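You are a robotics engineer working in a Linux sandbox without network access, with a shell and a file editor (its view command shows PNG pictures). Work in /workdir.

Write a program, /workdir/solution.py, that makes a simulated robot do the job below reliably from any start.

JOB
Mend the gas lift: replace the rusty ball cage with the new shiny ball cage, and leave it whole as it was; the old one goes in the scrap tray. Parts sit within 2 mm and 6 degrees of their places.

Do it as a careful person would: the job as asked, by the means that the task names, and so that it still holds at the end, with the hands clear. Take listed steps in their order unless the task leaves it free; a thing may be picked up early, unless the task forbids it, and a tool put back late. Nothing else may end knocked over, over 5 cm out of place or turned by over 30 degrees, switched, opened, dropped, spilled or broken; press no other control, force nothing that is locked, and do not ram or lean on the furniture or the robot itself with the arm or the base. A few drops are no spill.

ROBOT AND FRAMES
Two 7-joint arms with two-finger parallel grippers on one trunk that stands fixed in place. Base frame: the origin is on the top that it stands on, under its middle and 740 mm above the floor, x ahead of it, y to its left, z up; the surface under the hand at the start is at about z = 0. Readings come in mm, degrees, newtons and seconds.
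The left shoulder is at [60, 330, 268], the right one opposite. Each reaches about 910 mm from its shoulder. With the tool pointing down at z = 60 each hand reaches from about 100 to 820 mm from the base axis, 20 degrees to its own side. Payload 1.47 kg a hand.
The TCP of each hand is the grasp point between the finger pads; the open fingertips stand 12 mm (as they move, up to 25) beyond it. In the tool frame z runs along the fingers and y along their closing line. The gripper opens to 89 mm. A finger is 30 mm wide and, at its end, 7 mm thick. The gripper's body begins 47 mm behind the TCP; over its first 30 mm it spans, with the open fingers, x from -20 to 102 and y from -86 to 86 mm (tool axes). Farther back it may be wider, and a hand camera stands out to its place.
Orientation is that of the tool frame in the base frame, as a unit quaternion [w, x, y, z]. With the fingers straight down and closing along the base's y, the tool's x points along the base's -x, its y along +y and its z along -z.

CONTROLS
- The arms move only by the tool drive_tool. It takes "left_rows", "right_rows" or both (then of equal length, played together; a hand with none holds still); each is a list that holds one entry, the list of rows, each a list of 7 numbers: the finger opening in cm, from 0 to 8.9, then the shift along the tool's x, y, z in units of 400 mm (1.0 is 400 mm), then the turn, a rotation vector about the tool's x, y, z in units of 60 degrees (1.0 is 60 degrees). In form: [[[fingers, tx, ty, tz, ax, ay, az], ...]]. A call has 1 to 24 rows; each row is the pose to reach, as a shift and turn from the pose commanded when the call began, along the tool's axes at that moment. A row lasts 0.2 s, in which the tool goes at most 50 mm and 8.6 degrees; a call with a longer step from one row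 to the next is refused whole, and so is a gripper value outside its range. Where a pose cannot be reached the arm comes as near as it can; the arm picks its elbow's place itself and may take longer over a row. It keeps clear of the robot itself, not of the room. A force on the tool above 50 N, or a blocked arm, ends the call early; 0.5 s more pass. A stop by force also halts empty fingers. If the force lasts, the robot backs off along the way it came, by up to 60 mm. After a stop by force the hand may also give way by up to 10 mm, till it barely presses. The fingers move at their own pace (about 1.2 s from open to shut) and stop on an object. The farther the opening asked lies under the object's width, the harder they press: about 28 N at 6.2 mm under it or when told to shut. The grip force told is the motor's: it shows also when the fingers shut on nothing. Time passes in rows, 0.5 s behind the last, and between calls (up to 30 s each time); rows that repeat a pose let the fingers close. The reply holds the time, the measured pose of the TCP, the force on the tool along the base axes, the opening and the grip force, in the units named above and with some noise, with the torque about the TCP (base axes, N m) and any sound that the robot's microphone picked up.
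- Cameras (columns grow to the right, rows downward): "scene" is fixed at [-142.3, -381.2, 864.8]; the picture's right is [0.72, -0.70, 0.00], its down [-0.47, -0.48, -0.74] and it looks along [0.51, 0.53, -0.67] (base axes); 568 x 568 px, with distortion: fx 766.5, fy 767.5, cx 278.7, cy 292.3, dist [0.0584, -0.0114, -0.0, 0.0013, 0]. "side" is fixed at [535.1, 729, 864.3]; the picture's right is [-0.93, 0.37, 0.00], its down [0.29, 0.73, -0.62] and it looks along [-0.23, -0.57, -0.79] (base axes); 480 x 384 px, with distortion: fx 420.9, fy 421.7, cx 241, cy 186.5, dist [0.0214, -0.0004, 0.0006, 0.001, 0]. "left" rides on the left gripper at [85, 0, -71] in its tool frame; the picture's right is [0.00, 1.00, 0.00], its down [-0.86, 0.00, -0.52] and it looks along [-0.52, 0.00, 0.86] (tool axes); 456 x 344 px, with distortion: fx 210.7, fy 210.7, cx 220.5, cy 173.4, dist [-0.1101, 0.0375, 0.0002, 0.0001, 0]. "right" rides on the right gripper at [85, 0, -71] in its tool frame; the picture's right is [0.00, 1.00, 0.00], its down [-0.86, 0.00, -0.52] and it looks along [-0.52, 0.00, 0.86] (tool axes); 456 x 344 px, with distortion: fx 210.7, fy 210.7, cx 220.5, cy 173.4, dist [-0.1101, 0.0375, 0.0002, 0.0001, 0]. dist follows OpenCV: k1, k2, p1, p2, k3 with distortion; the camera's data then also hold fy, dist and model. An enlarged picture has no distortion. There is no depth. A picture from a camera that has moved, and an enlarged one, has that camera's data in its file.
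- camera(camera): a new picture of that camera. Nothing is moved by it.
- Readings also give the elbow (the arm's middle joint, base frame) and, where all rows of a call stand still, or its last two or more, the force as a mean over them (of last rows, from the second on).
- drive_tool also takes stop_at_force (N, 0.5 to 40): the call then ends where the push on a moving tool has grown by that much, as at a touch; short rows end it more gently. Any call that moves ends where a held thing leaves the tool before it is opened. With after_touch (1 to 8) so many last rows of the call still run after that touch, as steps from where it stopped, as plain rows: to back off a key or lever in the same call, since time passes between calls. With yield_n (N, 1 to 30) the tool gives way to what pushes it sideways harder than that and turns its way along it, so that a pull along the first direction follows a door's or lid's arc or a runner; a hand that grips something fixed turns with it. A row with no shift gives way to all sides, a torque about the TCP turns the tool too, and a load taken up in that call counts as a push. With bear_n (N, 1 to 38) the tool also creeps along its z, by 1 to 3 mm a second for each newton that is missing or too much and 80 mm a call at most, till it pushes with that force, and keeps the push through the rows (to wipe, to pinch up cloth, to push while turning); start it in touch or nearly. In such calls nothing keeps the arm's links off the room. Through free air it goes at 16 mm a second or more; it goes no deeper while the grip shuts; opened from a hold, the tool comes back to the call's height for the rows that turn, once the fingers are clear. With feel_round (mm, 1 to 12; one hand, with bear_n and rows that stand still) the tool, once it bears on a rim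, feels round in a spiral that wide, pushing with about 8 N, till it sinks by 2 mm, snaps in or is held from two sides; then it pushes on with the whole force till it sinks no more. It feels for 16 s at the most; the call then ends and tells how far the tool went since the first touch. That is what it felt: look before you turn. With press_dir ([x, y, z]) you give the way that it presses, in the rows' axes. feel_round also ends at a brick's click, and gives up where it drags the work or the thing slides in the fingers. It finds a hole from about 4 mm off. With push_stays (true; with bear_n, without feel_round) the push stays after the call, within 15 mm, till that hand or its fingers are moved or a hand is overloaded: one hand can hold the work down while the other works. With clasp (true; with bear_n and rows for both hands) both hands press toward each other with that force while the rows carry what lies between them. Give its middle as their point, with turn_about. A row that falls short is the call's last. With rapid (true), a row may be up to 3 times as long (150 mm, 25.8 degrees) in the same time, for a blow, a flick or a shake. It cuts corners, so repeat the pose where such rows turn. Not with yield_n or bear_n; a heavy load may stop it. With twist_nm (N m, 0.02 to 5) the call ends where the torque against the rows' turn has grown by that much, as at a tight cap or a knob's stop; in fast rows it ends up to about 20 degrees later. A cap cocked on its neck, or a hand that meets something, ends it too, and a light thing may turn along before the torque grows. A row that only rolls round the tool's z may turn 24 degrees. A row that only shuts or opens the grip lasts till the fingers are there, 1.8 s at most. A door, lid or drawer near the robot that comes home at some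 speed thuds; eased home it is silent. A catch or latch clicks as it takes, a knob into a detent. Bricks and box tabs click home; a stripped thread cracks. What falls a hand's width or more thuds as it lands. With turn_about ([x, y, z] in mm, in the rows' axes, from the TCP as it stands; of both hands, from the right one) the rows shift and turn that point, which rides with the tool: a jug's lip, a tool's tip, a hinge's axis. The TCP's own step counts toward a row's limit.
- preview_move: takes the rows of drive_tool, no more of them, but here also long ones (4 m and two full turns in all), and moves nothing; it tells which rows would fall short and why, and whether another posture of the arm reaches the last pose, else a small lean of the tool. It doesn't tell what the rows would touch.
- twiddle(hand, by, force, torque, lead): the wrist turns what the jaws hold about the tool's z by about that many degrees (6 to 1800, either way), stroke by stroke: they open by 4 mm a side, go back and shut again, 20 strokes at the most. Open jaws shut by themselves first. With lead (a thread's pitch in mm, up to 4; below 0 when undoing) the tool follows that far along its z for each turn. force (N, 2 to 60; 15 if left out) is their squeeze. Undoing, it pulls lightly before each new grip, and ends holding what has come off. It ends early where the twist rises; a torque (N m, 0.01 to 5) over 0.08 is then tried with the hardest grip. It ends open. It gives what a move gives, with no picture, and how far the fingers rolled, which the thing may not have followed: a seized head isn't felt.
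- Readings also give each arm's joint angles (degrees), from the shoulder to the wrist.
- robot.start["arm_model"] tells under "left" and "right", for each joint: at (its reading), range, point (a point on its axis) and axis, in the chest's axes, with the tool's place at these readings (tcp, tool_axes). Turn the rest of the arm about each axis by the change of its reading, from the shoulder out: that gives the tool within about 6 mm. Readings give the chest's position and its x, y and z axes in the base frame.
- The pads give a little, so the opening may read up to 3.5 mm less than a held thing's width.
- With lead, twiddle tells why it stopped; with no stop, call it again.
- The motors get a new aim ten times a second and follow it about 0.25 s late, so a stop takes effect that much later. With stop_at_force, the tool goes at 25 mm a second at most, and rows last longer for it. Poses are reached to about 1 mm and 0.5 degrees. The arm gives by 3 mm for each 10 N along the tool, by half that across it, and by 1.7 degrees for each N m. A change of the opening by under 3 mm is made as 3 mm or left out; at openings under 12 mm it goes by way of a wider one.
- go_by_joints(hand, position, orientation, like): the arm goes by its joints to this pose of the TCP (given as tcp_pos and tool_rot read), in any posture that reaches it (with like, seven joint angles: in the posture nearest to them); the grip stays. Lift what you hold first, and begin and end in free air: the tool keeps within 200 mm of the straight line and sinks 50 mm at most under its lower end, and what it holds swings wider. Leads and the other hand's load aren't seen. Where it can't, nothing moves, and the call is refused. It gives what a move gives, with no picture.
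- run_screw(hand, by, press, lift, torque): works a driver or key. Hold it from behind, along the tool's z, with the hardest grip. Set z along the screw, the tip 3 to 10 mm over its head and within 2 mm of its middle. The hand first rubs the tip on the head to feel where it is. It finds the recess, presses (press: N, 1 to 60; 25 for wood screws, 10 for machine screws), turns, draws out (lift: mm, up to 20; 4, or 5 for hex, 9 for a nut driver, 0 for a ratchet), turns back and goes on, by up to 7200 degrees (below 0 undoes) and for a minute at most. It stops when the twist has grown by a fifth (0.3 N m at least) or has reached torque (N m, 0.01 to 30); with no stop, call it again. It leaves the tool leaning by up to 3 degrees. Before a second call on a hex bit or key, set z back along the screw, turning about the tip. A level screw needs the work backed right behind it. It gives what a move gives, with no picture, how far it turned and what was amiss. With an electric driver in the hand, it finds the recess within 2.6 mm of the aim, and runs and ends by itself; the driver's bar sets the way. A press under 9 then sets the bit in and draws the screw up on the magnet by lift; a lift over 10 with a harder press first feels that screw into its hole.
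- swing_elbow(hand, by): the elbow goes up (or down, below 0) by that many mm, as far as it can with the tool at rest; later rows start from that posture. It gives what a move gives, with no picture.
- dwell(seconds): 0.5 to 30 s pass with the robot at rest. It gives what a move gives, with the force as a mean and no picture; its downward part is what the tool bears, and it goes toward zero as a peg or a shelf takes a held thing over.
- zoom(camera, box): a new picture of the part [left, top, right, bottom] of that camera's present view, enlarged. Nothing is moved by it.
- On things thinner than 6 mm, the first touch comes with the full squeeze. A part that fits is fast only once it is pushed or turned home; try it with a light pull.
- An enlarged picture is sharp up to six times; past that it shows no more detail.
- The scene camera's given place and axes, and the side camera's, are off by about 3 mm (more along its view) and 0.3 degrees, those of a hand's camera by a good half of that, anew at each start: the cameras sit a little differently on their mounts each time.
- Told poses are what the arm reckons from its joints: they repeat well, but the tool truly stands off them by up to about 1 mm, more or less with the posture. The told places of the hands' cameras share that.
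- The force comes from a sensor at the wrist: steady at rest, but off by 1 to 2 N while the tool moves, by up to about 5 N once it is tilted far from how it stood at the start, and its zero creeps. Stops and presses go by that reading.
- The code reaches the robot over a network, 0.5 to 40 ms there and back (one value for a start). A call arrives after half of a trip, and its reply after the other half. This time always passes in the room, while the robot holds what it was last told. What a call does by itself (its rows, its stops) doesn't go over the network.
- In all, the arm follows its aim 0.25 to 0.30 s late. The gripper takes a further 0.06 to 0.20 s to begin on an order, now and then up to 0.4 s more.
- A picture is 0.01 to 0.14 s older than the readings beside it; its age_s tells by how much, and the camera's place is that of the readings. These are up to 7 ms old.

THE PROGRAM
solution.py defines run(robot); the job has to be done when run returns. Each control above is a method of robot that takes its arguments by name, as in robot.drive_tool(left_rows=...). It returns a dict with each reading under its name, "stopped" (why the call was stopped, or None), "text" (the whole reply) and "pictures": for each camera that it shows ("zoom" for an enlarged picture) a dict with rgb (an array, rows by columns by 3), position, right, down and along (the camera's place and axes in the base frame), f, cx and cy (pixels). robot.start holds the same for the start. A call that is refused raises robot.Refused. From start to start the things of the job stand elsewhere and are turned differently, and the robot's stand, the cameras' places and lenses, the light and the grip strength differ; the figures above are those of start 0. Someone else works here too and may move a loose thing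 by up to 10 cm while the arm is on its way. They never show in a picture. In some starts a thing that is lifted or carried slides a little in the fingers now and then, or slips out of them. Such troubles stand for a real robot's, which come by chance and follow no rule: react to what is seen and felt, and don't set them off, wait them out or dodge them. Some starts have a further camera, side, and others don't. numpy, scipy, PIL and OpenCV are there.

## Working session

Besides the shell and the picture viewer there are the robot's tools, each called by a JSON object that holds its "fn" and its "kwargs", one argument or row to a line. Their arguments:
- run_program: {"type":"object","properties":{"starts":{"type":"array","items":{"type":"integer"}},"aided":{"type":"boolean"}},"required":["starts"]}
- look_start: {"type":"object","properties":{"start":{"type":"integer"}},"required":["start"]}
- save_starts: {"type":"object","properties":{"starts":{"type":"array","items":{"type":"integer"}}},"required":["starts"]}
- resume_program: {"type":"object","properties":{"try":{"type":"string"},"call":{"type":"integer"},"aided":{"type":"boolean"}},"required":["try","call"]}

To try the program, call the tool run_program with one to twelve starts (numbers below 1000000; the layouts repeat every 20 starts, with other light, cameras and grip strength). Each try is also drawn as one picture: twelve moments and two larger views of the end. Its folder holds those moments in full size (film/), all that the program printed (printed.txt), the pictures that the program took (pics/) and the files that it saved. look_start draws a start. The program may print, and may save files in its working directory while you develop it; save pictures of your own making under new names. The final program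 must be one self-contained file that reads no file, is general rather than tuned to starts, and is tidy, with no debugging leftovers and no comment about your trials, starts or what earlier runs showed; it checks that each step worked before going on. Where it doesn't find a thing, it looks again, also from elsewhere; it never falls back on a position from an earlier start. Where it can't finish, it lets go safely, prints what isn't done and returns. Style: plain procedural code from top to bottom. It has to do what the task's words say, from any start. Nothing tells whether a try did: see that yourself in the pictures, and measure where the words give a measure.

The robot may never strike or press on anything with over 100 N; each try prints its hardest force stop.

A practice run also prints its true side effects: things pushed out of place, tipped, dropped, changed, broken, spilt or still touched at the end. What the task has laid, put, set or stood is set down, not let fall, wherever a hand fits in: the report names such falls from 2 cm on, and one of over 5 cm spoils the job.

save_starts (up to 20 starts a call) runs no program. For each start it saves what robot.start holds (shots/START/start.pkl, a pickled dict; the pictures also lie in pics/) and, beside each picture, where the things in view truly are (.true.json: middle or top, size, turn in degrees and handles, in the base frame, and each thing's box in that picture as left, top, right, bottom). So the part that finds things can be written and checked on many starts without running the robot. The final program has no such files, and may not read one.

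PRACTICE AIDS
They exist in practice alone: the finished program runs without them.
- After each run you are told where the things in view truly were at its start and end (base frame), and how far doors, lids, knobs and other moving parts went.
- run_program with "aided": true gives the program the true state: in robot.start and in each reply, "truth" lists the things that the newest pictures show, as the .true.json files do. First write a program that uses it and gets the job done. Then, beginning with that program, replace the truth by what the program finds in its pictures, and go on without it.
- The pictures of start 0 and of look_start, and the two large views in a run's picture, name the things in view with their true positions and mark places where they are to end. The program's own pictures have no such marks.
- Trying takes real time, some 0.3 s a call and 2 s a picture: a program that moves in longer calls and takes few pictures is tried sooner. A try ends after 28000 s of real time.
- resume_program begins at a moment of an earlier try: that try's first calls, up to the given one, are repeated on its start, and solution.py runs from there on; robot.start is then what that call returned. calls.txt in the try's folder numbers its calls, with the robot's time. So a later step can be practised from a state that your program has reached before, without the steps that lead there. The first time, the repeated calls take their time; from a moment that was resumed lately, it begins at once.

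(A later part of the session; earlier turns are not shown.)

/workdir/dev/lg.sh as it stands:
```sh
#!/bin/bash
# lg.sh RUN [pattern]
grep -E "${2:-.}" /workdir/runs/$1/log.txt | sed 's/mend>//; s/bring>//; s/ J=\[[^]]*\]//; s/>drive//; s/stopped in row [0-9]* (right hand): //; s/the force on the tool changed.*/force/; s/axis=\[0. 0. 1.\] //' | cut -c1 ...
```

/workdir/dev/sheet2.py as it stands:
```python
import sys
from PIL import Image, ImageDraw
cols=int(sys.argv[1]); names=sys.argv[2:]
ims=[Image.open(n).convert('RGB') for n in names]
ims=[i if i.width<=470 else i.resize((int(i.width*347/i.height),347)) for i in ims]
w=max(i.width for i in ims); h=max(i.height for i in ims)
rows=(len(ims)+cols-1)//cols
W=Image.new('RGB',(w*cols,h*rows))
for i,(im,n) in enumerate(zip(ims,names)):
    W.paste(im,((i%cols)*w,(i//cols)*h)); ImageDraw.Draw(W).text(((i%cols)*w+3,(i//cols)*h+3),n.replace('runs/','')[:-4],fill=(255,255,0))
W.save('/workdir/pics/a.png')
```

```bash
cd /workdir/runs/036_start122; python /workdir/dev/sheet2.py 3 f022.png f023.png f026.png f027.png f028.png f039.png; cd /workdir;  dev/lg.sh 036_start122 . 190 | sed -n '/^#133/,/^#150/p' | sed 's/attempt>//; s/mount>//; s/take>take>//; s/ypr=//'
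```

```text
#133 [150.6] grip>lower>move_z>drive r p=[439.4, -201.3, 37.3] [-90.2 -30.1   0.1] F=[0.1, -0.4, 0.0] g=65.6/0.1
#134 [152.4] grip>lower>move_z>drive r p=[439.3, -201.4, 30.6] [-90.2 -30.1   0.1] F=[0.0, -0.3, -0.3] g=65.6/0.1
#135 [153.3] grip>trim>drive r p=[439.3, -201.5, 31.6] [-90.2 -30.1   0.1] F=[0.0, -0.5, -0.3] g=65.6/0.1
#136 [154.3] grip>trim>drive r p=[439.3, -201.5, 31.6] [-90.2 -30.1   0.1] F=[0.0, -0.3, -0.4] g=65.6/0.0
#137 [156.2] grip>set_fingers>drive r p=[439.4, -201.4, 31.4] [-90.2 -30.1   0.1] F=[-0.3, -0.2, 0.1] g=48.8/27.7
#138 [157.9] move_z>drive r p=[438.9, -201.9, 55.4] [-90.2 -29.9   0.1] F=[0.2, -0.6, -3.0] g=48.8/27.8
#139   pic p027 check_hold
   FIT p027 tube guess=[ 438.94 -177.55   48.21] got=[ 440.38 -159.76   54.99] axis=[ 0.    1.   -0.02] sharp=0.20 col=1.00
   FIT p027 tube guess=[ 438.94 -174.56   53.41] got=[ 439.85 -181.87   58.77] axis=[0.   1.   0.07] sharp=0.65 col=1.00
   FIT p027 tube guess=[ 438.94 -177.55   48.21] got=[ 439.94 -189.35   61.07] axis=[0.   0.98 0.22] sharp=0.25 col=1.00
   FIT p027 tube guess=[ 438.95 -180.54   43.01] got=[ 439.84 -191.79   63.9 ] axis=[0.   0.9  0.43] sharp=0.27 col=1.00
   FIT p027 tube guess=[ 438.95 -183.53   37.81] got=[ 439.69 -176.51   61.07] axis=[0.   0.91 0.42] sharp=0.52 col=1.00
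   FIT p027 tube guess=[ 438.96 -186.53   32.61] got=[ 448.21 -198.7    38.31] axis=[0.   1.   0.09] sharp=0.26 col=0.98
   FIT p027 tube guess=[ 438.96 -189.52   27.41] got=[ 450.85 -205.36   39.23] axis=[0.   0.98 0.21] sharp=0.23 col=0.98
   FIT p027 tube guess=[ 438.96 -192.51   22.21] got=[ 426.61 -209.29   41.73] axis=[0.   0.94 0.35] sharp=0.15 col=0.87
   hang tube [24.69 -0.03 -5.91] -> [ 15.68   0.91 -12.91] axis [ 0.83  0.   -0.56]
AGAIN the tube has to be stood up first
#142 [161.7] park>set_down>fly>drive r p=[438.7, -201.4, 132.0] [-90.2 -29.9   0.1] F=[0.1, -0.2, -3.4] g=48.8/27.9
#143 [164.6] park>set_down>fly>drive r p=[468.6, -237.7, 135.1] [-89.7  54.8   0.4] F=[0.2, 0.2, -3.4] g=48.8/28.2
#144   pic p028 park>set_down>check_hold
   FIT p028 tube guess=[ 469.42 -239.22  155.36] got=[ 469.21 -242.5   161.3 ] axis=[-0.    0.03  1.  ] sharp=0.58 col=0.92
   FIT p028 tube guess=[ 469.4  -244.12  158.81] got=[ 469.2  -242.6   160.91] axis=[-0.    0.03  1.  ] sharp=0.60 col=0.92
   FIT p028 tube guess=[ 469.42 -239.22  155.36] got=[ 469.1  -243.92  157.13] axis=[-0.    0.04  1.  ] sharp=0.52 col=0.97
   FIT p028 tube guess=[ 469.44 -234.31  151.9 ] got=[ 469.23 -244.31  157.5 ] axis=[-0.   -0.04  1.  ] sharp=0.57 col=0.96
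   FIT p028 tube guess=[ 469.45 -229.41  148.45] got=[ 467.82 -238.95  146.51] axis=[-0.   -0.32  0.95] sharp=0.44 col=0.92
   FIT p028 tube guess=[ 469.47 -224.51  144.99] got=[ 472.01 -236.03  139.68] axis=[-0.   -0.32  0.95] sharp=0.53 col=0.89
   FIT p028 tube guess=[ 469.49 -219.6   141.54] got=[ 466.26 -235.84  138.42] axis=[-0.   -0.32  0.95] sharp=0.43 col=0.89
   FIT p028 tube guess=[ 469.51 -214.7   138.08] got=[ 469.06 -234.96  134.21] axis=[-0.   -0.32  0.95] sharp=0.42 col=0.92
   hang tube [ 15.68   0.91 -12.91] -> [ 18.28   0.72 -18.88] axis [ 0.84  0.   -0.55]
#145 [168.4] park>set_down>drive r p=[468.8, -233.5, 112.0] [-89.4  54.7   0.5] F=[0.5, 0.1, -3.2] g=48.8/27.1
#146 [169.7] park>set_down>lower>move_z>drive r p=[469.2, -233.0, 107.2] [-89.6  54.7   0.4] F=[0.6, 0.1, -3.1] g=48.8/27.4 STOP force
#147 [170.7] park>set_down>lower>move_z>drive r p=[469.2, -233.3, 107.1] [-89.6  54.6   0.4] F=[0.6, 0.2, -3.3] g=48.8/27.7 STOP force
#148 [171.6] park>set_down>let_go>set_fingers>drive r p=[469.3, -233.3, 107.2] [-89.6  54.6   0.3] F=[0.4, 0.4, -0.4] g=58.8/0.0
#149 [173.0] park>set_down>let_go>move_z>drive r p=[468.9, -233.2, 147.3] [-89.6  54.6   0.4] F=[0.3, 0.3, -0.3] g=58.8/0.0
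#151 [174.0] lies_at>inspect>hover>fly>drive r p=[469.2, -234.1, 173.1] [-89.6  54.6   0.4] F=[0.1, 0.1, -0.4] g=58.8/0.0
#152 [177.4] lies_at>inspect>hover>fly>drive r p=[470.0, -240.5, 184.3] [-7.2 -0.1  0.2] F=[0.3, -0.1, -0.3] g=58.8/0.1
#153   pic p029 lies_at>inspect>hover
   FIT p029 tube guess=[ 470.   -240.    124.74] got=[ 471.26 -238.3   126.08] sharp=0.14 col=0.02
   FIT p029 tube guess=[ 532.5  -240.     24.74] got=[ 467.12 -176.72   24.98] axis=[-0.  1.  0.] sharp=0.30 col=0.49
   mouth tube 0.0 0.0 0.0 seen 0.04
   PUT tube [ 470.   -240.    124.74] None
#155 [179.0] locate>inspect>hover>fly>drive r p=[470.1, -240.6, 184.4] [-7.2 -0.1  0.2] F=[0.3, -0.2, -0.4] g=58.8/0.1
#156   pic p030 locate>inspect>hover
   FIT p030 tube guess=[ 470.   -240.    124.74] got=[ 471.98 -238.68  124.41] sharp=0.12 col=0.00
   FIT p030 tube guess=[ 532.5  -240.     24.74] got=[ 468.62 -176.37   21.82] axis=[-0.  1.  0.] sharp=0.32 col=0.48
   mouth tube 0.0 0.0 0.0 seen 0.03
#158 [180.9] locate>inspect>hover>fly>drive r p=[469.4, -240.6, 215.1] [-7.2 -0.1  0.4] F=[0.5, 0.1, -0.2] g=58.8/0.0
#159   pic p031 locate>inspect>hover
   FIT p031 tube guess=[ 470.   -240.    124.74] got=[ 468.92 -228.86  140.83] sharp=0.25 col=0.06
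   FIT p031 tube guess=[ 532.5  -240.     24.74] got=[ 469.97 -313.96   19.28] axis=[ 0. -1.  0.] sharp=0.42 col=1.00
   mouth tube 415.5 421.0 0.98 seen 0.07
#161 [185.7] locate>search>surveys>survey>fly>drive r p=[299.2, -101.2, 370.8] [ 0.4 25.   0.2] F=[0.2, -0.1, 0.0] g=88.8/0.1
#162   pic p032 locate>search>surveys>survey
#163   pic p033 locate>search>sightings
   FIT p033 tube guess=[ 462.   -242.    124.74] got=[ 473.1  -231.7   110.66] sharp=0.30 col=0.03
   FIT p033 tube guess=[ 524.5  -242.     24.74] got=[ 474.4  -331.59    9.94] axis=[-0.01 -1.    0.  ] sharp=0.68 col=1.00
   mouth tube 428.5 465.5 0.92 seen 0.3
#164   pic p034 locate>search>sightings
   FIT p034 tube guess=[280.    90.   124.74] got=[285.23  72.26 109.52] sharp=0.59 col=0.32
   FIT p034 tube guess=[342.5   90.    24.74] got=[271.53 134.49  57.16] axis=[-0.01  1.    0.  ] sharp=0.61 col=0.08
#165   pic p035 locate>search>sightings
   FIT p035 tube guess=[ 216.   -312.    124.74] got=[ 232.54 -292.08  119.99] sharp=0.07 col=0.18
   FIT p035 tube guess=[ 278.5  -312.     24.74] got=[ 228.48 -331.95   43.9 ] axis=[ 0.28 -0.96  0.  ] sharp=0.41 col=0.42
   mouth tube 219.5 199.0 1.1 seen 0.33
#166   pic p036 locate>search>sightings
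   FIT p036 tube guess=[ 268.   -370.    124.74] got=[ 252.1  -321.99  158.02] sharp=0.08 col=0.00
   FIT p036 tube guess=[ 330.5  -370.     24.74] got=[ 264.59 -414.97   39.6 ] axis=[ 0.31 -0.95  0.  ] sharp=0.26 col=0.00
   mouth tube 250.0 287.5 0.87 seen 0.48
#168 [202.1] locate>search>inspect>hover>fly>drive r p=[476.3, -207.4, 187.9] [-90.6   0.2  -0.1] F=[0.1, 0.0, -0.1] g=65.6/0.0
#169   pic p037 locate>search>inspect>hover
   FIT p037 tube guess=[ 475.23 -269.09  110.4 ] got=[ 482.97 -240.14  118.47] sharp=0.41 col=0.48
   FIT p037 tube guess=[ 537.73 -269.09   10.4 ] got=[ 468.1  -200.77   22.4 ] axis=[-0.02  1.    0.  ] sharp=0.95 col=0.99
   mouth tube 366.5 497.5 0.74 seen 0.52
#171 [204.8] locate>search>inspect>hover>fly>drive r p=[467.5, -201.0, 170.1] [-89.    0.2   0. ] F=[0.0, -0.1, -0.3] g=65.6/0.0
#172   pic p038 locate>search>inspect>hover
   FIT p038 tube guess=[ 469.35 -263.26  122.97] got=[ 473.82 -279.01  112.15] sharp=0.31 col=0.08
   FIT p038 tube guess=[ 531.85 -263.26   22.97] got=[ 468.04 -201.43   22.36] axis=[-0.02  1.    0.  ] sharp=0.94 col=1.00
   mouth tube 300.0 442.5 0.68 seen 0.56
#174 [206.2] grip>set_fingers>drive r p=[467.7, -201.3, 170.2] [-89.    0.2   0. ] F=[0.0, -0.1, -0.2] g=65.6/0.2
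#175 [208.4] grip>fly>drive r p=[470.5, -305.4, 83.0] [-88.8  50.3   0.3] F=[0.3, 0.3, -0.1] g=65.6/0.0
#176 [211.3] grip>lower>move_z>drive r p=[470.0, -304.5, 33.6] [-88.7  50.2   0.4] F=[0.4, 0.2, 0.0] g=65.6/0.1
#177 [213.3] grip>lower>move_z>drive r p=[470.0, -304.6, 27.5] [-88.7  50.2   0.4] F=[0.5, 0.4, -0.1] g=65.6/0.0
#178 [215.2] grip>set_fingers>drive r p=[470.0, -304.6, 27.5] [-88.7  50.2   0.4] F=[0.1, 0.6, 0.3] g=49.2/28.0
#179 [216.9] move_z>drive r p=[470.1, -305.3, 51.0] [-89.3  50.2  -0.2] F=[0.2, 0.2, -3.3] g=49.2/27.3
#180   pic p039 check_hold
   FIT p039 tube guess=[ 470.23 -327.12   45.88] got=[ 471.21 -326.45   49.18] axis=[ 0.02 -1.   -0.01] sharp=0.89 col=0.90
   hang tube [-17.9   -0.19 -13.48] -> [-14.95   0.79 -15.1 ] axis [-0.65  0.   -0.76]
AGAIN the tube has to be stood up first
#183 [218.8] park>set_down>fly>drive r p=[470.2, -304.4, 132.1] [-89.2  50.2  -0.2] F=[0.4, 0.2, -3.3] g=49.2/27.8
#184 [221.9] park>set_down>fly>drive r p=[449.6, -268.3, 133.6] [-89.9 -39.9   0.2] F=[0.1, -0.3, -3.2] g=49.2/27.1
#185   pic p040 park>set_down>check_hold
   FIT p040 tube guess=[ 450.34 -270.07  154.77] got=[ 450.34 -271.53  154.57] axis=[-0.   -0.01  1.  ] sharp=0.97 col=0.99
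   hang tube [-14.95   0.79 -15.1 ] -> [-15.93   0.79 -14.  ] axis [-0.65  0.   -0.76]
#186 [223.8] park>set_down>drive r p=[449.4, -267.9, 115.7] [-90.  -40.4   0.2] F=[0.0, -0.5, -3.1] g=49.2/27.5
#187 [224.9] park>set_down>lower>move_z>drive r p=[449.4, -267.4, 108.3] [-90.  -40.4   0.2] F=[0.1, -0.4, -3.1] g=49.2/27.8
#188 [226.8] park>set_down>lower>move_z>drive r p=[449.5, -267.6, 103.2] [-89.8 -40.3   0. ] F=[0.1, -0.3, -3.1] g=49.2/27.8 STOP force
#189 [227.8] park>set_down>let_go>set_fingers>drive r p=[449.6, -267.6, 103.4] [-90.  -40.4   0.2] F=[0.1, -0.2, -0.1] g=58.8/0.0
#190 [228.9] park>set_down>let_go>move_z>drive r p=[449.1, -267.5, 143.3] [-89.8 -40.3   0. ] F=[0.2, -0.4, -0.4] g=58.8/0.0
#192 [229.9] lies_at>inspect>hover>fly>drive r p=[449.1, -266.9, 162.6] [-89.8 -40.3   0. ] F=[0.1, -0.3, -0.4] g=58.8/0.1
#193 [233.1] lies_at>inspect>hover>fly>drive r p=[450.4, -269.5, 184.3] [-7.6 -0.3 -0.3] F=[0.2, 0.1, -0.2] g=58.8/0.0
#194   pic p041 lies_at>inspect>hover
   FIT p041 tube guess=[ 450.   -270.    124.74] got=[ 449.   -271.46  124.8 ] sharp=0.98 col=1.00
   PUT tube [ 450.   -270.    124.74] [ 449.   -271.46  124.8 ]
#196 [234.5] locate>inspect>hover>fly>drive r p=[448.9, -271.2, 184.6] [-7.7 -0.3 -0.4] F=[0.1, 0.1, -0.3] g=58.8/0.0
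#197   pic p042 locate>inspect>hover
   FIT p042 tube guess=[ 449.   -271.46  124.8 ] got=[ 448.96 -271.58  124.97] sharp=0.98 col=1.00
#199 [235.6] grip>set_fingers>drive r p=[448.9, -271.1, 184.6] [-7.7 -0.3 -0.4] F=[0.1, 0.1, -0.4] g=58.8/0.2
#200 [236.7] grip>fly>drive r p=[449.2, -271.5, 154.3] [-7.7 -0.3 -0.4] F=[0.2, 0.0, -0.3] g=58.8/0.0
#201 [238.7] grip>lower>move_z>drive r p=[449.0, -271.4, 124.2] [-7.7 -0.3 -0.4] F=[0.0, 0.2, -0.2] g=58.8/0.0
#202 [240.6] grip>lower>move_z>drive r p=[449.4, -271.3, 118.6] [-7.7 -0.3 -0.4] F=[0.1, 0.0, -0.2] g=58.8/0.1
#203 [241.6] grip>trim>drive r p=[449.2, -271.1, 117.5] [-7.7 -0.3 -0.4] F=[0.1, 0.0, 0.0] g=58.8/0.1
#204 [242.6] grip>trim>drive r p=[449.3, -271.1, 117.6] [-7.7 -0.3 -0.4] F=[0.2, 0.1, -0.3] g=58.8/0.1
#205 [244.4] grip>set_fingers>drive r p=[449.5, -271.1, 118.5] [-7.6 -0.1 -0.4] F=[0.5, 0.2, -0.3] g=50.0/27.9
#206 [246.2] move_z>drive r p=[448.9, -271.2, 142.6] [-7.7 -0.3 -0.4] F=[0.2, 0.2, -3.3] g=50.0/27.6
#207   pic p043 check_hold
   FIT p043 tube guess=[ 448.34 -271.68  149.07] got=[ 448.8  -271.71  148.46] axis=[ 0. -0.  1.] sharp=0.90 col=1.00
   hang tube [ 0.46 -0.6  -6.47] -> [ 0.   -0.56 -5.86] axis [-0.01 -0.01 -1.  ]
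#210 [247.6] park>set_down>fly>fly>drive r p=[448.8, -271.3, 144.5] [-7.6 -0.3 -0.4] F=[0.2, 0.0, -3.5] g=50.0/27.8
#211 [250.4] park>set_down>fly>fly>drive r p=[409.7, -65.2, 248.7] [-87.2  -0.3  -0. ] F=[0.1, 0.0, -3.3] g=50.0/27.6
#212 [253.2] park>set_down>fly>drive r p=[369.8, 140.6, 146.6] [-167.3    0.2    0.3] F=[0.1, 0.0, -3.2] g=50.0/27.9
#213   pic p044 park>set_down>check_hold
   FIT p044 tube guess=[369.66 141.17 152.46] got=[371.32 140.13 153.16] axis=[-0.01  0.01  1.  ] sharp=0.84 col=0.77
   hang tube [ 0.   -0.56 -5.86] -> [ 1.4   0.83 -6.55] axis [-0.   -0.01 -1.  ]
#214 [255.0] park>set_down>drive r p=[368.6, 141.0, 128.7] [-167.1    0.2    0.3] F=[0.1, 0.0, -3.4] g=50.0/28.1
#215 [256.2] park>set_down>lower>move_z>drive r p=[369.1, 141.0, 121.7] [-167.1    0.2    0.3] F=[-0.1, 0.0, -3.0] g=50.0/27.5
#216 [257.7] park>set_down>lower>move_z>drive r p=[369.2, 140.9, 118.9] [-167.1    0.1    0.4] F=[0.1, -0.1, -2.6] g=50.0/27.2 STOP force
#217 [258.9] park>set_down>let_go>set_fingers>drive r p=[369.2, 141.0, 119.0] [-167.1    0.1    0.4] F=[0.1, 0.1, -0.3] g=59.6/0.1
#218 [260.2] park>set_down>let_go>move_z>drive r p=[369.3, 141.4, 159.0] [-167.1    0.1    0.4] F=[-0.1, 0.1, -0.3] g=59.6/0.0
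#220 [263.1] lies_at>inspect>hover>fly>fly>drive r p=[369.8, 141.1, 250.3] [-87.2   0.2  -0.1] F=[0.1, -0.1, -0.4] g=59.6/0.2
#221 [265.8] lies_at>inspect>hover>fly>drive r p=[370.1, 140.3, 185.2] [-7.6  0.2 -0.1] F=[-0.1, 0.0, -0.2] g=59.6/0.2
#222   pic p045 lies_at>inspect>hover
   FIT p045 tube guess=[370.   140.   124.74] got=[367.4  139.48 124.56] sharp=0.96 col=1.00
   PUT tube [370.   140.   124.74] [367.4  139.48 124.56]
#223 [267.4] locate>inspect>hover>fly>drive r p=[370.1, 140.2, 221.2] [-7.7  0.2 -0.1] F=[0.1, 0.2, -0.4] g=35.6/0.1
#224 [269.2] locate>inspect>hover>fly>drive r p=[273.6, 50.9, 225.5] [-7.7  0.   0.1] F=[0.2, 0.1, -0.4] g=35.6/0.1
#225   pic p046 locate>inspect>hover
   FIT p046 upper race guess=[273.69  50.35 165.54] got=[273.48  49.84 165.68] sharp=0.79 col=0.73
#226 [270.3] grip>set_fingers>drive r p=[273.6, 51.0, 225.4] [-7.7  0.   0. ] F=[0.2, 0.2, -0.5] g=35.6/0.0
#227 [271.2] grip>fly>drive r p=[273.3, 50.3, 197.7] [-7.7  0.1 -0. ] F=[-0.1, 0.1, -0.2] g=35.6/0.1
#228 [272.4] grip>lower>move_z>drive r p=[273.2, 50.4, 190.6] [-7.7  0.   0. ] F=[-0.1, 0.0, -0.3] g=35.6/0.0
#229 [274.3] grip>lower>move_z>drive r p=[273.5, 50.5, 185.2] [-7.7  0.   0. ] F=[0.0, 0.1, -0.4] g=35.6/0.0
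#230 [275.3] grip>trim>drive r p=[273.5, 50.5, 184.1] [-7.7  0.   0. ] F=[0.0, 0.0, -0.3] g=35.6/0.0
#231 [276.2] grip>trim>drive r p=[273.6, 50.6, 185.2] [-7.7  0.   0. ] F=[-0.2, 0.1, -0.3] g=35.6/0.1
#232 [277.6] grip>set_fingers>drive r p=[273.6, 50.6, 185.3] [-7.7  0.   0. ] F=[0.2, -0.1, 0.2] g=25.6/27.7
#233 [279.3] move_z>drive r p=[273.3, 50.4, 208.4] [-7.7  0.   0. ] F=[0.0, 0.0, -0.6] g=25.6/27.9
#234   pic p047 take>take
   FIT p047 rusty cage guess=[273.69  50.35 161.94] got=[273.52  50.2  162.48] sharp=0.78 col=0.81
#235 [280.8] move_z>drive r p=[273.0, 50.3, 236.2] [-7.7  0.   0. ] F=[-0.1, 0.0, -0.5] g=25.6/28.1
#236   pic p048 check_hold
   FIT p048 upper race guess=[272.88  49.54 216.58] got=[274.11  50.17 216.41] axis=[-0.02  0.    1.  ] sharp=0.88 col=1.00
   hang upper race [ 0.02 -0.77 19.62] -> [-1.12  0.02 19.79] axis [ 0.02  0.   -1.  ]
#238 [282.2] park>lies_at>inspect>hover>fly>drive r p=[273.6, 50.1, 242.2] [-7.7  0.   0. ] F=[0.0, 0.0, -0.5] g=25.6/27.8
#239 [283.7] park>lies_at>inspect>hover>fly>drive r p=[288.6, -49.7, 242.2] [-7.7  0.   0. ] F=[0.2, 0.0, -0.4] g=25.2/27.9
#240 [285.7] park>lies_at>inspect>hover>fly>drive r p=[288.4, -49.0, 89.0] [-7.6  0.   0. ] F=[-0.2, -0.1, -0.4] g=25.2/28.1
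#241   pic p049 park>lies_at>inspect>hover
   FIT p049 cap guess=[289.29 -49.65  17.37] got=[289.32 -49.72  17.52] sharp=0.99 col=1.00
< truncated lines 157-370 >
...0.08 -6.77] -> [-0.92 -0.34 -7.3 ] axis [-0.  0. -1.]
#424 [469.1] thread>fly>drive r p=[366.6, 168.9, 334.3] [-7.7  0.   0. ] F=[0.0, 0.0, -3.4] g=49.6/28.2
#425 [471.1] thread>fly>drive r p=[273.0, 50.6, 334.8] [-7.7  0.   0. ] F=[0.0, 0.0, -3.3] g=49.6/28.1
#426 [472.0] thread>fly>drive r p=[273.0, 50.3, 328.5] [-7.7  0.   0.1] F=[0.0, 0.3, -3.1] g=49.6/27.8
#427   pic p079 thread>check_hold
   FIT p079 tube guess=[273.86  49.83 335.8 ] got=[273.43  49.75 335.42] axis=[ 0. -0.  1.] sharp=0.79 col=1.00
   hang tube [-0.92 -0.34 -7.3 ] -> [-0.5  -0.48 -6.92] axis [-0.  0. -1.]
#428 [473.3] thread>drive r p=[273.1, 50.4, 309.5] [-7.7  0.   0.1] F=[-0.1, 0.3, -3.2] g=49.6/28.2
#429   pic p080 thread>start_tube>washer_offset
   FIT p080 end washer guess=[273.53  49.85 319.42] got=[269.78  50.64 319.42] sharp=0.43 col=0.00
   washer off [-3.74  0.79  0.  ] spin -359.8209469292007
#430 [479.0] thread>slide_on>lower>move_z>drive r p=[273.1, 50.4, 192.5] [-7.7  0.   0. ] F=[0.1, 0.0, -3.2] g=49.6/28.1
#431 [480.7] thread>slide_on>lower>move_z>drive r p=[273.1, 50.1, 168.6] [-7.7 -0.1  0.1] F=[0.3, 0.5, -3.0] g=49.6/27.1
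#432 [482.9] thread>slide_on>lower>move_z>drive r p=[273.1, 50.4, 162.1] [-7.7 -0.1  0. ] F=[-0.1, -0.3, 2.0] g=49.6/27.5
#433 [484.4] thread>let_go>set_fingers>drive r p=[273.0, 50.2, 162.0] [-7.7  0.   0. ] F=[-0.1, 0.2, -0.1] g=59.2/0.1
#434 [485.8] thread>let_go>move_z>drive r p=[273.6, 49.9, 201.0] [-7.7  0.   0. ] F=[-0.1, 0.0, -0.4] g=59.2/0.0
#435 [486.8] lies_at>inspect>hover>fly>drive r p=[273.6, 49.6, 229.8] [-7.7  0.   0. ] F=[0.1, -0.1, -0.4] g=59.2/0.1
#436   pic p081 lies_at>inspect>hover
   FIT p081 tube guess=[273.63  49.93 169.54] got=[272.96  50.15 169.38] sharp=0.95 col=1.00
   PUT tube [273.63  49.93 169.54] [272.96  50.15 169.38]
#437 [488.1] lies_at>inspect>hover>fly>drive r p=[273.5, 49.5, 232.8] [-7.7  0.   0. ] F=[0.0, -0.1, -0.5] g=40.4/0.1
#438   pic p082 lies_at>inspect>hover
   FIT p082 end washer guess=[273.63  49.93 172.54] got=[272.72  50.04 170.57] sharp=0.30 col=0.00
   PUT end washer [273.63  49.93 172.54] None
#439 [489.3] locate>inspect>hover>fly>drive r p=[273.5, 49.5, 232.6] [-7.7  0.   0. ] F=[0.0, 0.0, -0.5] g=40.4/0.0
#440   pic p083 locate>inspect>hover
   FIT p083 end washer guess=[273.63  49.93 172.54] got=[271.88  50.12 171.82] sharp=0.28 col=0.01
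#441 [490.8] locate>inspect>hover>fly>drive r p=[273.6, 49.7, 262.4] [-7.7  0.   0. ] F=[0.0, 0.0, -0.4] g=40.4/0.0
#442   pic p084 locate>inspect>hover
   FIT p084 end washer guess=[273.63  49.93 172.54] got=[296.63  47.59 146.42] sharp=0.38 col=0.00
#444 [493.4] locate>search>surveys>survey>fly>drive r p=[299.4, -100.0, 370.4] [-0.1 25.   0.1] F=[0.1, 0.0, -0.3] g=88.4/0.0
#445   pic p085 locate>search>surveys>survey
#446   pic p086 locate>search>sightings
   FIT p086 end washer guess=[290.   -50.     2.74] got=[295.46 -41.41 -14.99] sharp=0.40 col=0.02
   FIT p086 end washer guess=[290.65 -50.     9.59] got=[293.   -54.09  -4.12] axis=[-0.66 -0.4   0.63] sharp=0.40 col=0.01
#447   pic p087 locate>search>sightings
   FIT p087 end washer guess=[286.   136.     2.74] got=[285.46 131.71  31.22] sharp=0.26 col=0.00
   FIT p087 end washer guess=[286.65 136.     9.59] got=[281.78 127.83   9.76] axis=[-0.49 -0.84  0.22] sharp=0.28 col=0.00
#448   pic p088 locate>search>sightings
   FIT p088 end washer guess=[ 250.   -256.      2.74] got=[ 244.13 -255.36  -14.33] sharp=0.55 col=0.00
   FIT p088 end washer guess=[ 250.65 -256.      9.59] got=[ 243.28 -253.86   -7.87] axis=[-0.62 -0.23  0.75] sharp=0.54 col=0.00
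#449   pic p089 locate>search>sightings
   FIT p089 end washer guess=[  78.   -422.      2.74] got=[  84.85 -409.8     2.96] sharp=0.17 col=0.00
   FIT p089 end washer guess=[  78.65 -422.      9.59] got=[  92.58 -396.53   24.58] axis=[0.45 0.28 0.85] sharp=0.21 col=0.00
#450   pic p090 locate>search>sightings
   FIT p090 end washer guess=[ 142.   -298.      2.74] got=[ 131.64 -313.31    3.54] sharp=0.11 col=0.07
   FIT p090 end washer guess=[ 142.65 -298.      9.59] got=[ 126.51 -310.71   19.55] axis=[ 0.79  0.44 -0.43] sharp=0.88 col=0.31
#451   pic p091 locate>search>sightings
   FIT p091 end washer guess=[210.   -82.     2.74] got=[212.12 -83.02  18.35] sharp=0.37 col=0.02
   FIT p091 end washer guess=[210.65 -82.     9.59] got=[219.86 -97.42   6.29] axis=[ 0.68 -0.39  0.62] sharp=0.58 col=0.00
#453 [505.3] locate>search>surveys>survey>fly>drive r p=[300.0, 129.8, 370.0] [-0.1 24.9 -0. ] F=[0.0, -0.2, -0.2] g=88.4/0.1
#454   pic p092 locate>search>surveys>survey
#455   pic p093 locate>search>sightings
   FIT p093 end washer guess=[292.   -54.     2.74] got=[295.54 -51.31   2.13] sharp=0.36 col=0.01
   FIT p093 end washer guess=[292.65 -54.     9.59] got=[294.4  -48.35   6.62] axis=[ 0.46 -0.18  0.87] sharp=0.47 col=0.01
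#456   pic p094 locate>search>sightings
   FIT p094 end washer guess=[ 250.   -256.      2.74] got=[ 244.74 -265.14  -11.09] sharp=0.75 col=0.00
   FIT p094 end washer guess=[ 250.65 -256.      9.59] got=[ 244.88 -251.54    6.03] axis=[-0.05 -0.29  0.95] sharp=0.62 col=0.00
#457   pic p095 locate>search>sightings
   FIT p095 end washer guess=[286.     0.     2.74] got=[282.72  10.56  16.92] sharp=0.27 col=0.00
   FIT p095 end washer guess=[286.65   0.     9.59] got=[280.77   6.48   8.82] axis=[-0.81 -0.06  0.59] sharp=0.30 col=0.00
#458   pic p096 locate>search>sightings
   FIT p096 end washer guess=[210.   -92.     2.74] got=[ 198.57 -102.3   -13.07] sharp=0.63 col=0.00
   FIT p096 end washer guess=[210.65 -92.     9.59] got=[ 218.55 -107.12   -5.25] axis=[ 0.05 -0.44  0.9 ] sharp=0.56 col=0.00
#459   pic p097 locate>search>sightings
   FIT p097 end washer guess=[ 592.   -386.      2.74] got=[ 596.   -364.33   18.1 ] sharp=0.16 col=0.00
   FIT p097 end washer guess=[ 592.57 -385.67    9.59] got=[ 603.95 -380.14   -0.99] axis=[-0.1  -0.71  0.7 ] sharp=0.80 col=0.00
#460   pic p098 locate>search>sightings
   FIT p098 end washer guess=[ 156.   -314.      2.74] got=[ 169.83 -278.02   31.86] sharp=0.12 col=0.01
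   FIT p098 end washer guess=[ 156.65 -314.      9.59] got=[ 176.39 -272.01   41.27] axis=[-0.47  0.05  0.88] sharp=0.16 col=0.01
#462 [516.8] locate>search>inspect>hover>fly>drive r p=[244.2, -265.5, 218.1] [-7.5  0.1 -0.1] F=[0.0, 0.1, -0.3] g=39.6/0.0
#463 [518.6] locate>search>inspect>hover>fly>drive r p=[244.1, -265.3, 80.2] [-7.5  0.1 -0.1] F=[-0.1, 0.1, -0.4] g=39.6/0.0
#464   pic p099 locate>search>inspect>hover
   FIT p099 end washer guess=[ 244.74 -265.14  -11.09] got=[ 261.85 -253.77  -28.68] sharp=0.31 col=0.00
   FIT p099 end washer guess=[ 245.39 -265.14   -4.24] got=[ 256.11 -253.39  -20.5 ] axis=[ 0.37 -0.28  0.89] sharp=0.42 col=0.00
#466 [521.9] locate>search>surveys>survey>fly>drive r p=[243.9, -265.2, 119.2] [-7.5 -0.1  0. ] F=[0.1, 0.0, -0.5] g=88.8/0.0
#467 [525.8] locate>search>surveys>survey>fly>drive r p=[389.8, 40.3, 369.9] [ 0.2 25.  -0.1] F=[0.0, -0.2, -0.4] g=88.8/0.1
#468   pic p100 locate>search>surveys>survey
#469   pic p101 locate>search>sightings
   FIT p101 end washer guess=[232.    56.     2.74] got=[230.78  56.09  17.5 ] sharp=0.43 col=0.79
   FIT p101 end washer guess=[232.65  56.     9.59] got=[231.11  56.04  18.74] axis=[-0.05  0.01  1.  ] sharp=0.43 col=0.79
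#470   pic p102 locate>search>sightings
   FIT p102 end washer guess=[ 690.   -164.      2.74] got=[ 681.31 -169.34    1.66] sharp=0.12 col=1.00
   FIT p102 end washer guess=[ 690.57 -163.67    9.59] got=[ 652.34 -166.73   36.87] axis=[-0.56 -0.59  0.58] sharp=0.28 col=0.62
#471   pic p103 locate>search>sightings
   FIT p103 end washer guess=[290.   -52.     2.74] got=[289.69 -60.75 -14.76] sharp=0.43 col=0.01
   FIT p103 end washer guess=[290.65 -52.     9.59] got=[292.04 -55.04  -7.69] axis=[ 0.1  -0.61  0.79] sharp=0.57 col=0.01
#472   pic p104 locate>search>sightings
   FIT p104 end washer guess=[ 632.   -142.      2.74] got=[ 606.23 -148.19   25.59] sharp=0.12 col=0.60
   FIT p104 end washer guess=[ 632.65 -142.      9.59] got=[ 595.8  -141.86   41.37] axis=[-0.7  -0.36  0.62] sharp=0.18 col=0.63
#473   pic p105 locate>search>sightings
   FIT p105 end washer guess=[ 664.   -144.      2.74] got=[ 661.17 -164.76  -11.33] sharp=0.11 col=0.98
   FIT p105 end washer guess=[ 664.57 -143.67    9.59] got=[ 623.75 -143.35   44.47] axis=[0.   0.88 0.47] sharp=0.21 col=1.00
#474   pic p106 locate>search>sightings
   FIT p106 end washer guess=[ 250.   -256.      2.74] got=[ 239.93 -261.75  -12.24] sharp=0.77 col=0.00
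   FIT p106 end washer guess=[ 250.65 -256.      9.59] got=[ 241.08 -257.7    -5.15] axis=[-0.23 -0.25  0.94] sharp=0.65 col=0.00
#476 [537.2] locate>search>inspect>hover>fly>drive r p=[239.2, -261.6, 119.4] [-7.5 -0.1 -0.1] F=[0.0, 0.3, 0.0] g=40.0/0.0
#477 [538.3] locate>search>inspect>hover>fly>drive r p=[239.8, -262.1, 78.9] [-7.3 -0.  -0.2] F=[0.0, 0.1, -0.4] g=40.0/0.1
#478   pic p107 locate>search>inspect>hover
   FIT p107 end washer guess=[ 239.93 -261.75  -12.24] got=[ 261.73 -254.31  -26.58] sharp=0.28 col=0.00
   FIT p107 end washer guess=[ 240.58 -261.75   -5.39] got=[ 260.06 -244.73  -14.67] axis=[0.34 0.04 0.94] sharp=0.65 col=0.00
#480 [541.9] locate>search>surveys>survey>fly>drive r p=[239.0, -261.7, 165.0] [-7.5 -0.2 -0.1] F=[0.2, 0.1, -0.4] g=88.8/0.1
#481 [544.9] locate>search>surveys>survey>fly>drive r p=[450.0, -130.0, 370.9] [ 0.  25.1  0. ] F=[0.2, 0.1, -0.5] g=88.8/0.0
#482   pic p108 locate>search>surveys>survey
#483   pic p109 locate>search>sightings
   FIT p109 end washer guess=[290.   -50.     2.74] got=[286.49 -40.71 -14.01] sharp=0.37 col=0.01
   FIT p109 end washer guess=[290.65 -50.     9.59] got=[288.92 -46.86  -8.05] axis=[0.45 0.64 0.62] sharp=0.58 col=0.01
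#484   pic p110 locate>search>sightings
   FIT p110 end washer guess=[188.   172.     2.74] got=[186.02 172.91  -0.16] sharp=0.52 col=0.01
   FIT p110 end washer guess=[188.65 172.     9.59] got=[207.32 136.68  43.54] axis=[0.74 0.37 0.56] sharp=0.37 col=0.09
#485   pic p111 locate>search>sightings
   FIT p111 end washer guess=[196.   -80.     2.74] got=[220.22 -85.26  36.64] sharp=0.38 col=0.02
   FIT p111 end washer guess=[196.65 -80.     9.59] got=[194.77 -79.39  11.28] axis=[-0.07 -0.76  0.64] sharp=0.52 col=0.00
#486   pic p112 locate>search>sightings
   FIT p112 end washer guess=[ 240.   -238.      2.74] got=[ 236.44 -253.63  -13.84] sharp=0.59 col=0.00
   FIT p112 end washer guess=[ 240.65 -238.      9.59] got=[ 238.43 -251.98   -6.3 ] axis=[-0.43 -0.09  0.9 ] sharp=0.60 col=0.00
#487   pic p113 locate>search>sightings
   FIT p113 end washer guess=[ 220.   -290.      2.74] got=[ 229.   -300.04   17.01] sharp=0.16 col=0.00
   FIT p113 end washer guess=[ 220.65 -290.      9.59] got=[ 217.91 -295.61   39.73] axis=[0.8  0.52 0.32] sharp=0.45 col=0.00
#488   pic p114 locate>search>sightings
   FIT p114 end washer guess=[ 150.   -280.      2.74] got=[ 155.06 -272.12  -11.36] sharp=0.18 col=0.00
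   FIT p114 end washer guess=[ 150.65 -280.      9.59] got=[ 174.14 -252.91   29.12] axis=[-0.8  -0.32  0.51] sharp=1.00 col=0.00
#490 [555.5] locate>search>surveys>survey>fly>drive r p=[480.1, -320.1, 370.7] [-23.7  24.9  -0.1] F=[0.1, 0.0, -0.5] g=88.8/0.1
#491   pic p115 locate>search>surveys>survey
#492   pic p116 locate>search>sightings
   FIT p116 end washer guess=[292.   -48.     2.74] got=[291.09 -41.68   2.41] sharp=0.38 col=0.01
   FIT p116 end washer guess=[292.65 -48.     9.59] got=[291.14 -40.64   2.15] axis=[ 0.26 -0.47  0.84] sharp=0.40 col=0.01
#493   pic p117 locate>search>sightings
   FIT p117 end washer guess=[ 244.   -236.      2.74] got=[ 234.86 -243.29  -13.76] sharp=0.64 col=0.00
   FIT p117 end washer guess=[ 244.65 -236.      9.59] got=[ 236.97 -243.82   -6.77] axis=[-0.36  0.17  0.92] sharp=0.47 col=0.00
#494   pic p118 locate>search>sightings
   FIT p118 end washer guess=[ 218.   -288.      2.74] got=[ 199.03 -302.61    1.46] sharp=0.32 col=0.00
   FIT p118 end washer guess=[ 218.65 -288.      9.59] got=[ 203.33 -299.3     8.16] axis=[0.45 0.01 0.89] sharp=0.43 col=0.00
#495   pic p119 locate>search>sightings
   FIT p119 end washer guess=[ 154.   -278.      2.74] got=[ 159.79 -260.89  -12.19] sharp=0.24 col=0.00
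   FIT p119 end washer guess=[ 154.65 -278.      9.59] got=[ 175.87 -258.93   23.31] axis=[ 0.78  0.38 -0.5 ] sharp=1.00 col=0.00
#496   pic p120 locate>search>sightings
   FIT p120 end washer guess=[204.   -74.     2.74] got=[225.62 -97.68  18.01] sharp=0.38 col=0.00
   FIT p120 end washer guess=[204.65 -74.     9.59] got=[196.46 -79.13   9.83] axis=[-0.12  0.56  0.82] sharp=0.51 col=0.00
#497   pic p121 locate>search>sightings
   FIT p121 end washer guess=[ 692.   -580.      2.74] got=[ 707.8  -578.73   -9.15] sharp=0.18 col=1.00
   FIT p121 end washer guess=[ 692.65 -580.      9.59] got=[ 674.16 -542.87   41.4 ] axis=[ 0.59 -0.07  0.8 ] sharp=0.14 col=0.94
#499 [565.0] locate>search>surveys>survey>fly>drive r p=[329.2, -380.2, 370.5] [-35.4  25.    0.1] F=[0.0, 0.2, -0.3] g=88.8/0.0
#500   pic p122 locate>search>surveys>survey
#501   pic p123 locate>search>sightings
   FIT p123 end washer guess=[292.   -46.     2.74] got=[293.64 -33.65 -12.22] sharp=0.50 col=0.01
   FIT p123 end washer guess=[292.65 -46.     9.59] got=[295.68 -42.47  -3.65] axis=[-0.33  0.36  0.87] sharp=0.38 col=0.00
#502   pic p124 locate>search>sightings
   FIT p124 end washer guess=[ 254.   -252.      2.74] got=[ 242.93 -240.1   -14.8 ] sharp=0.61 col=0.00
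   FIT p124 end washer guess=[ 254.65 -252.      9.59] got=[ 241.57 -240.06   -6.88] axis=[-0.76  0.05  0.65] sharp=0.42 col=0.00
#503   pic p125 locate>search>sightings
   FIT p125 end washer guess=[ 182.   -328.      2.74] got=[ 191.35 -307.93   -0.62] sharp=0.21 col=0.01
   FIT p125 end washer guess=[ 182.65 -328.      9.59] got=[ 196.52 -313.3    -7.5 ] axis=[-0.62 -0.78  0.06] sharp=0.78 col=0.03
#504   pic p126 locate>search>sightings
   FIT p126 end washer guess=[ 158.   -278.      2.74] got=[ 171.52 -262.64    3.1 ] sharp=0.16 col=0.02
   FIT p126 end washer guess=[ 158.65 -278.      9.59] got=[ 184.99 -266.59   47.45] axis=[ 0.86  0.49 -0.12] sharp=0.94 col=0.00
#505   pic p127 locate>search>sightings
   FIT p127 end washer guess=[ 138.   -304.      2.74] got=[ 133.92 -318.94   30.79] sharp=0.12 col=0.35
   FIT p127 end washer guess=[ 138.65 -304.      9.59] got=[ 133.88 -326.08   39.72] axis=[ 0.94 -0.   -0.34] sharp=0.96 col=0.64
#506   pic p128 locate>search>sightings
   FIT p128 end washer guess=[  58.   -430.      2.74] got=[  76.7  -405.96   32.04] sharp=0.17 col=0.00
   FIT p128 end washer guess=[  58.65 -430.      9.59] got=[  92.44 -407.91   55.26] axis=[-0.56  0.1   0.82] sharp=0.13 col=0.00
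#507   pic p129 locate>search
FAILED the end washer was not found within reach
#508 [575.5] give_up>let_go>set_fingers>drive r p=[329.5, -380.1, 370.6] [-35.4  25.1   0.1] F=[0.1, 0.2, -0.4] g=88.8/0.1
#509 [576.8] give_up>let_go>move_z>drive r p=[330.0, -379.9, 410.7] [-35.4  25.1   0.1] F=[0.2, 0.0, -0.1] g=88.8/0.0
```

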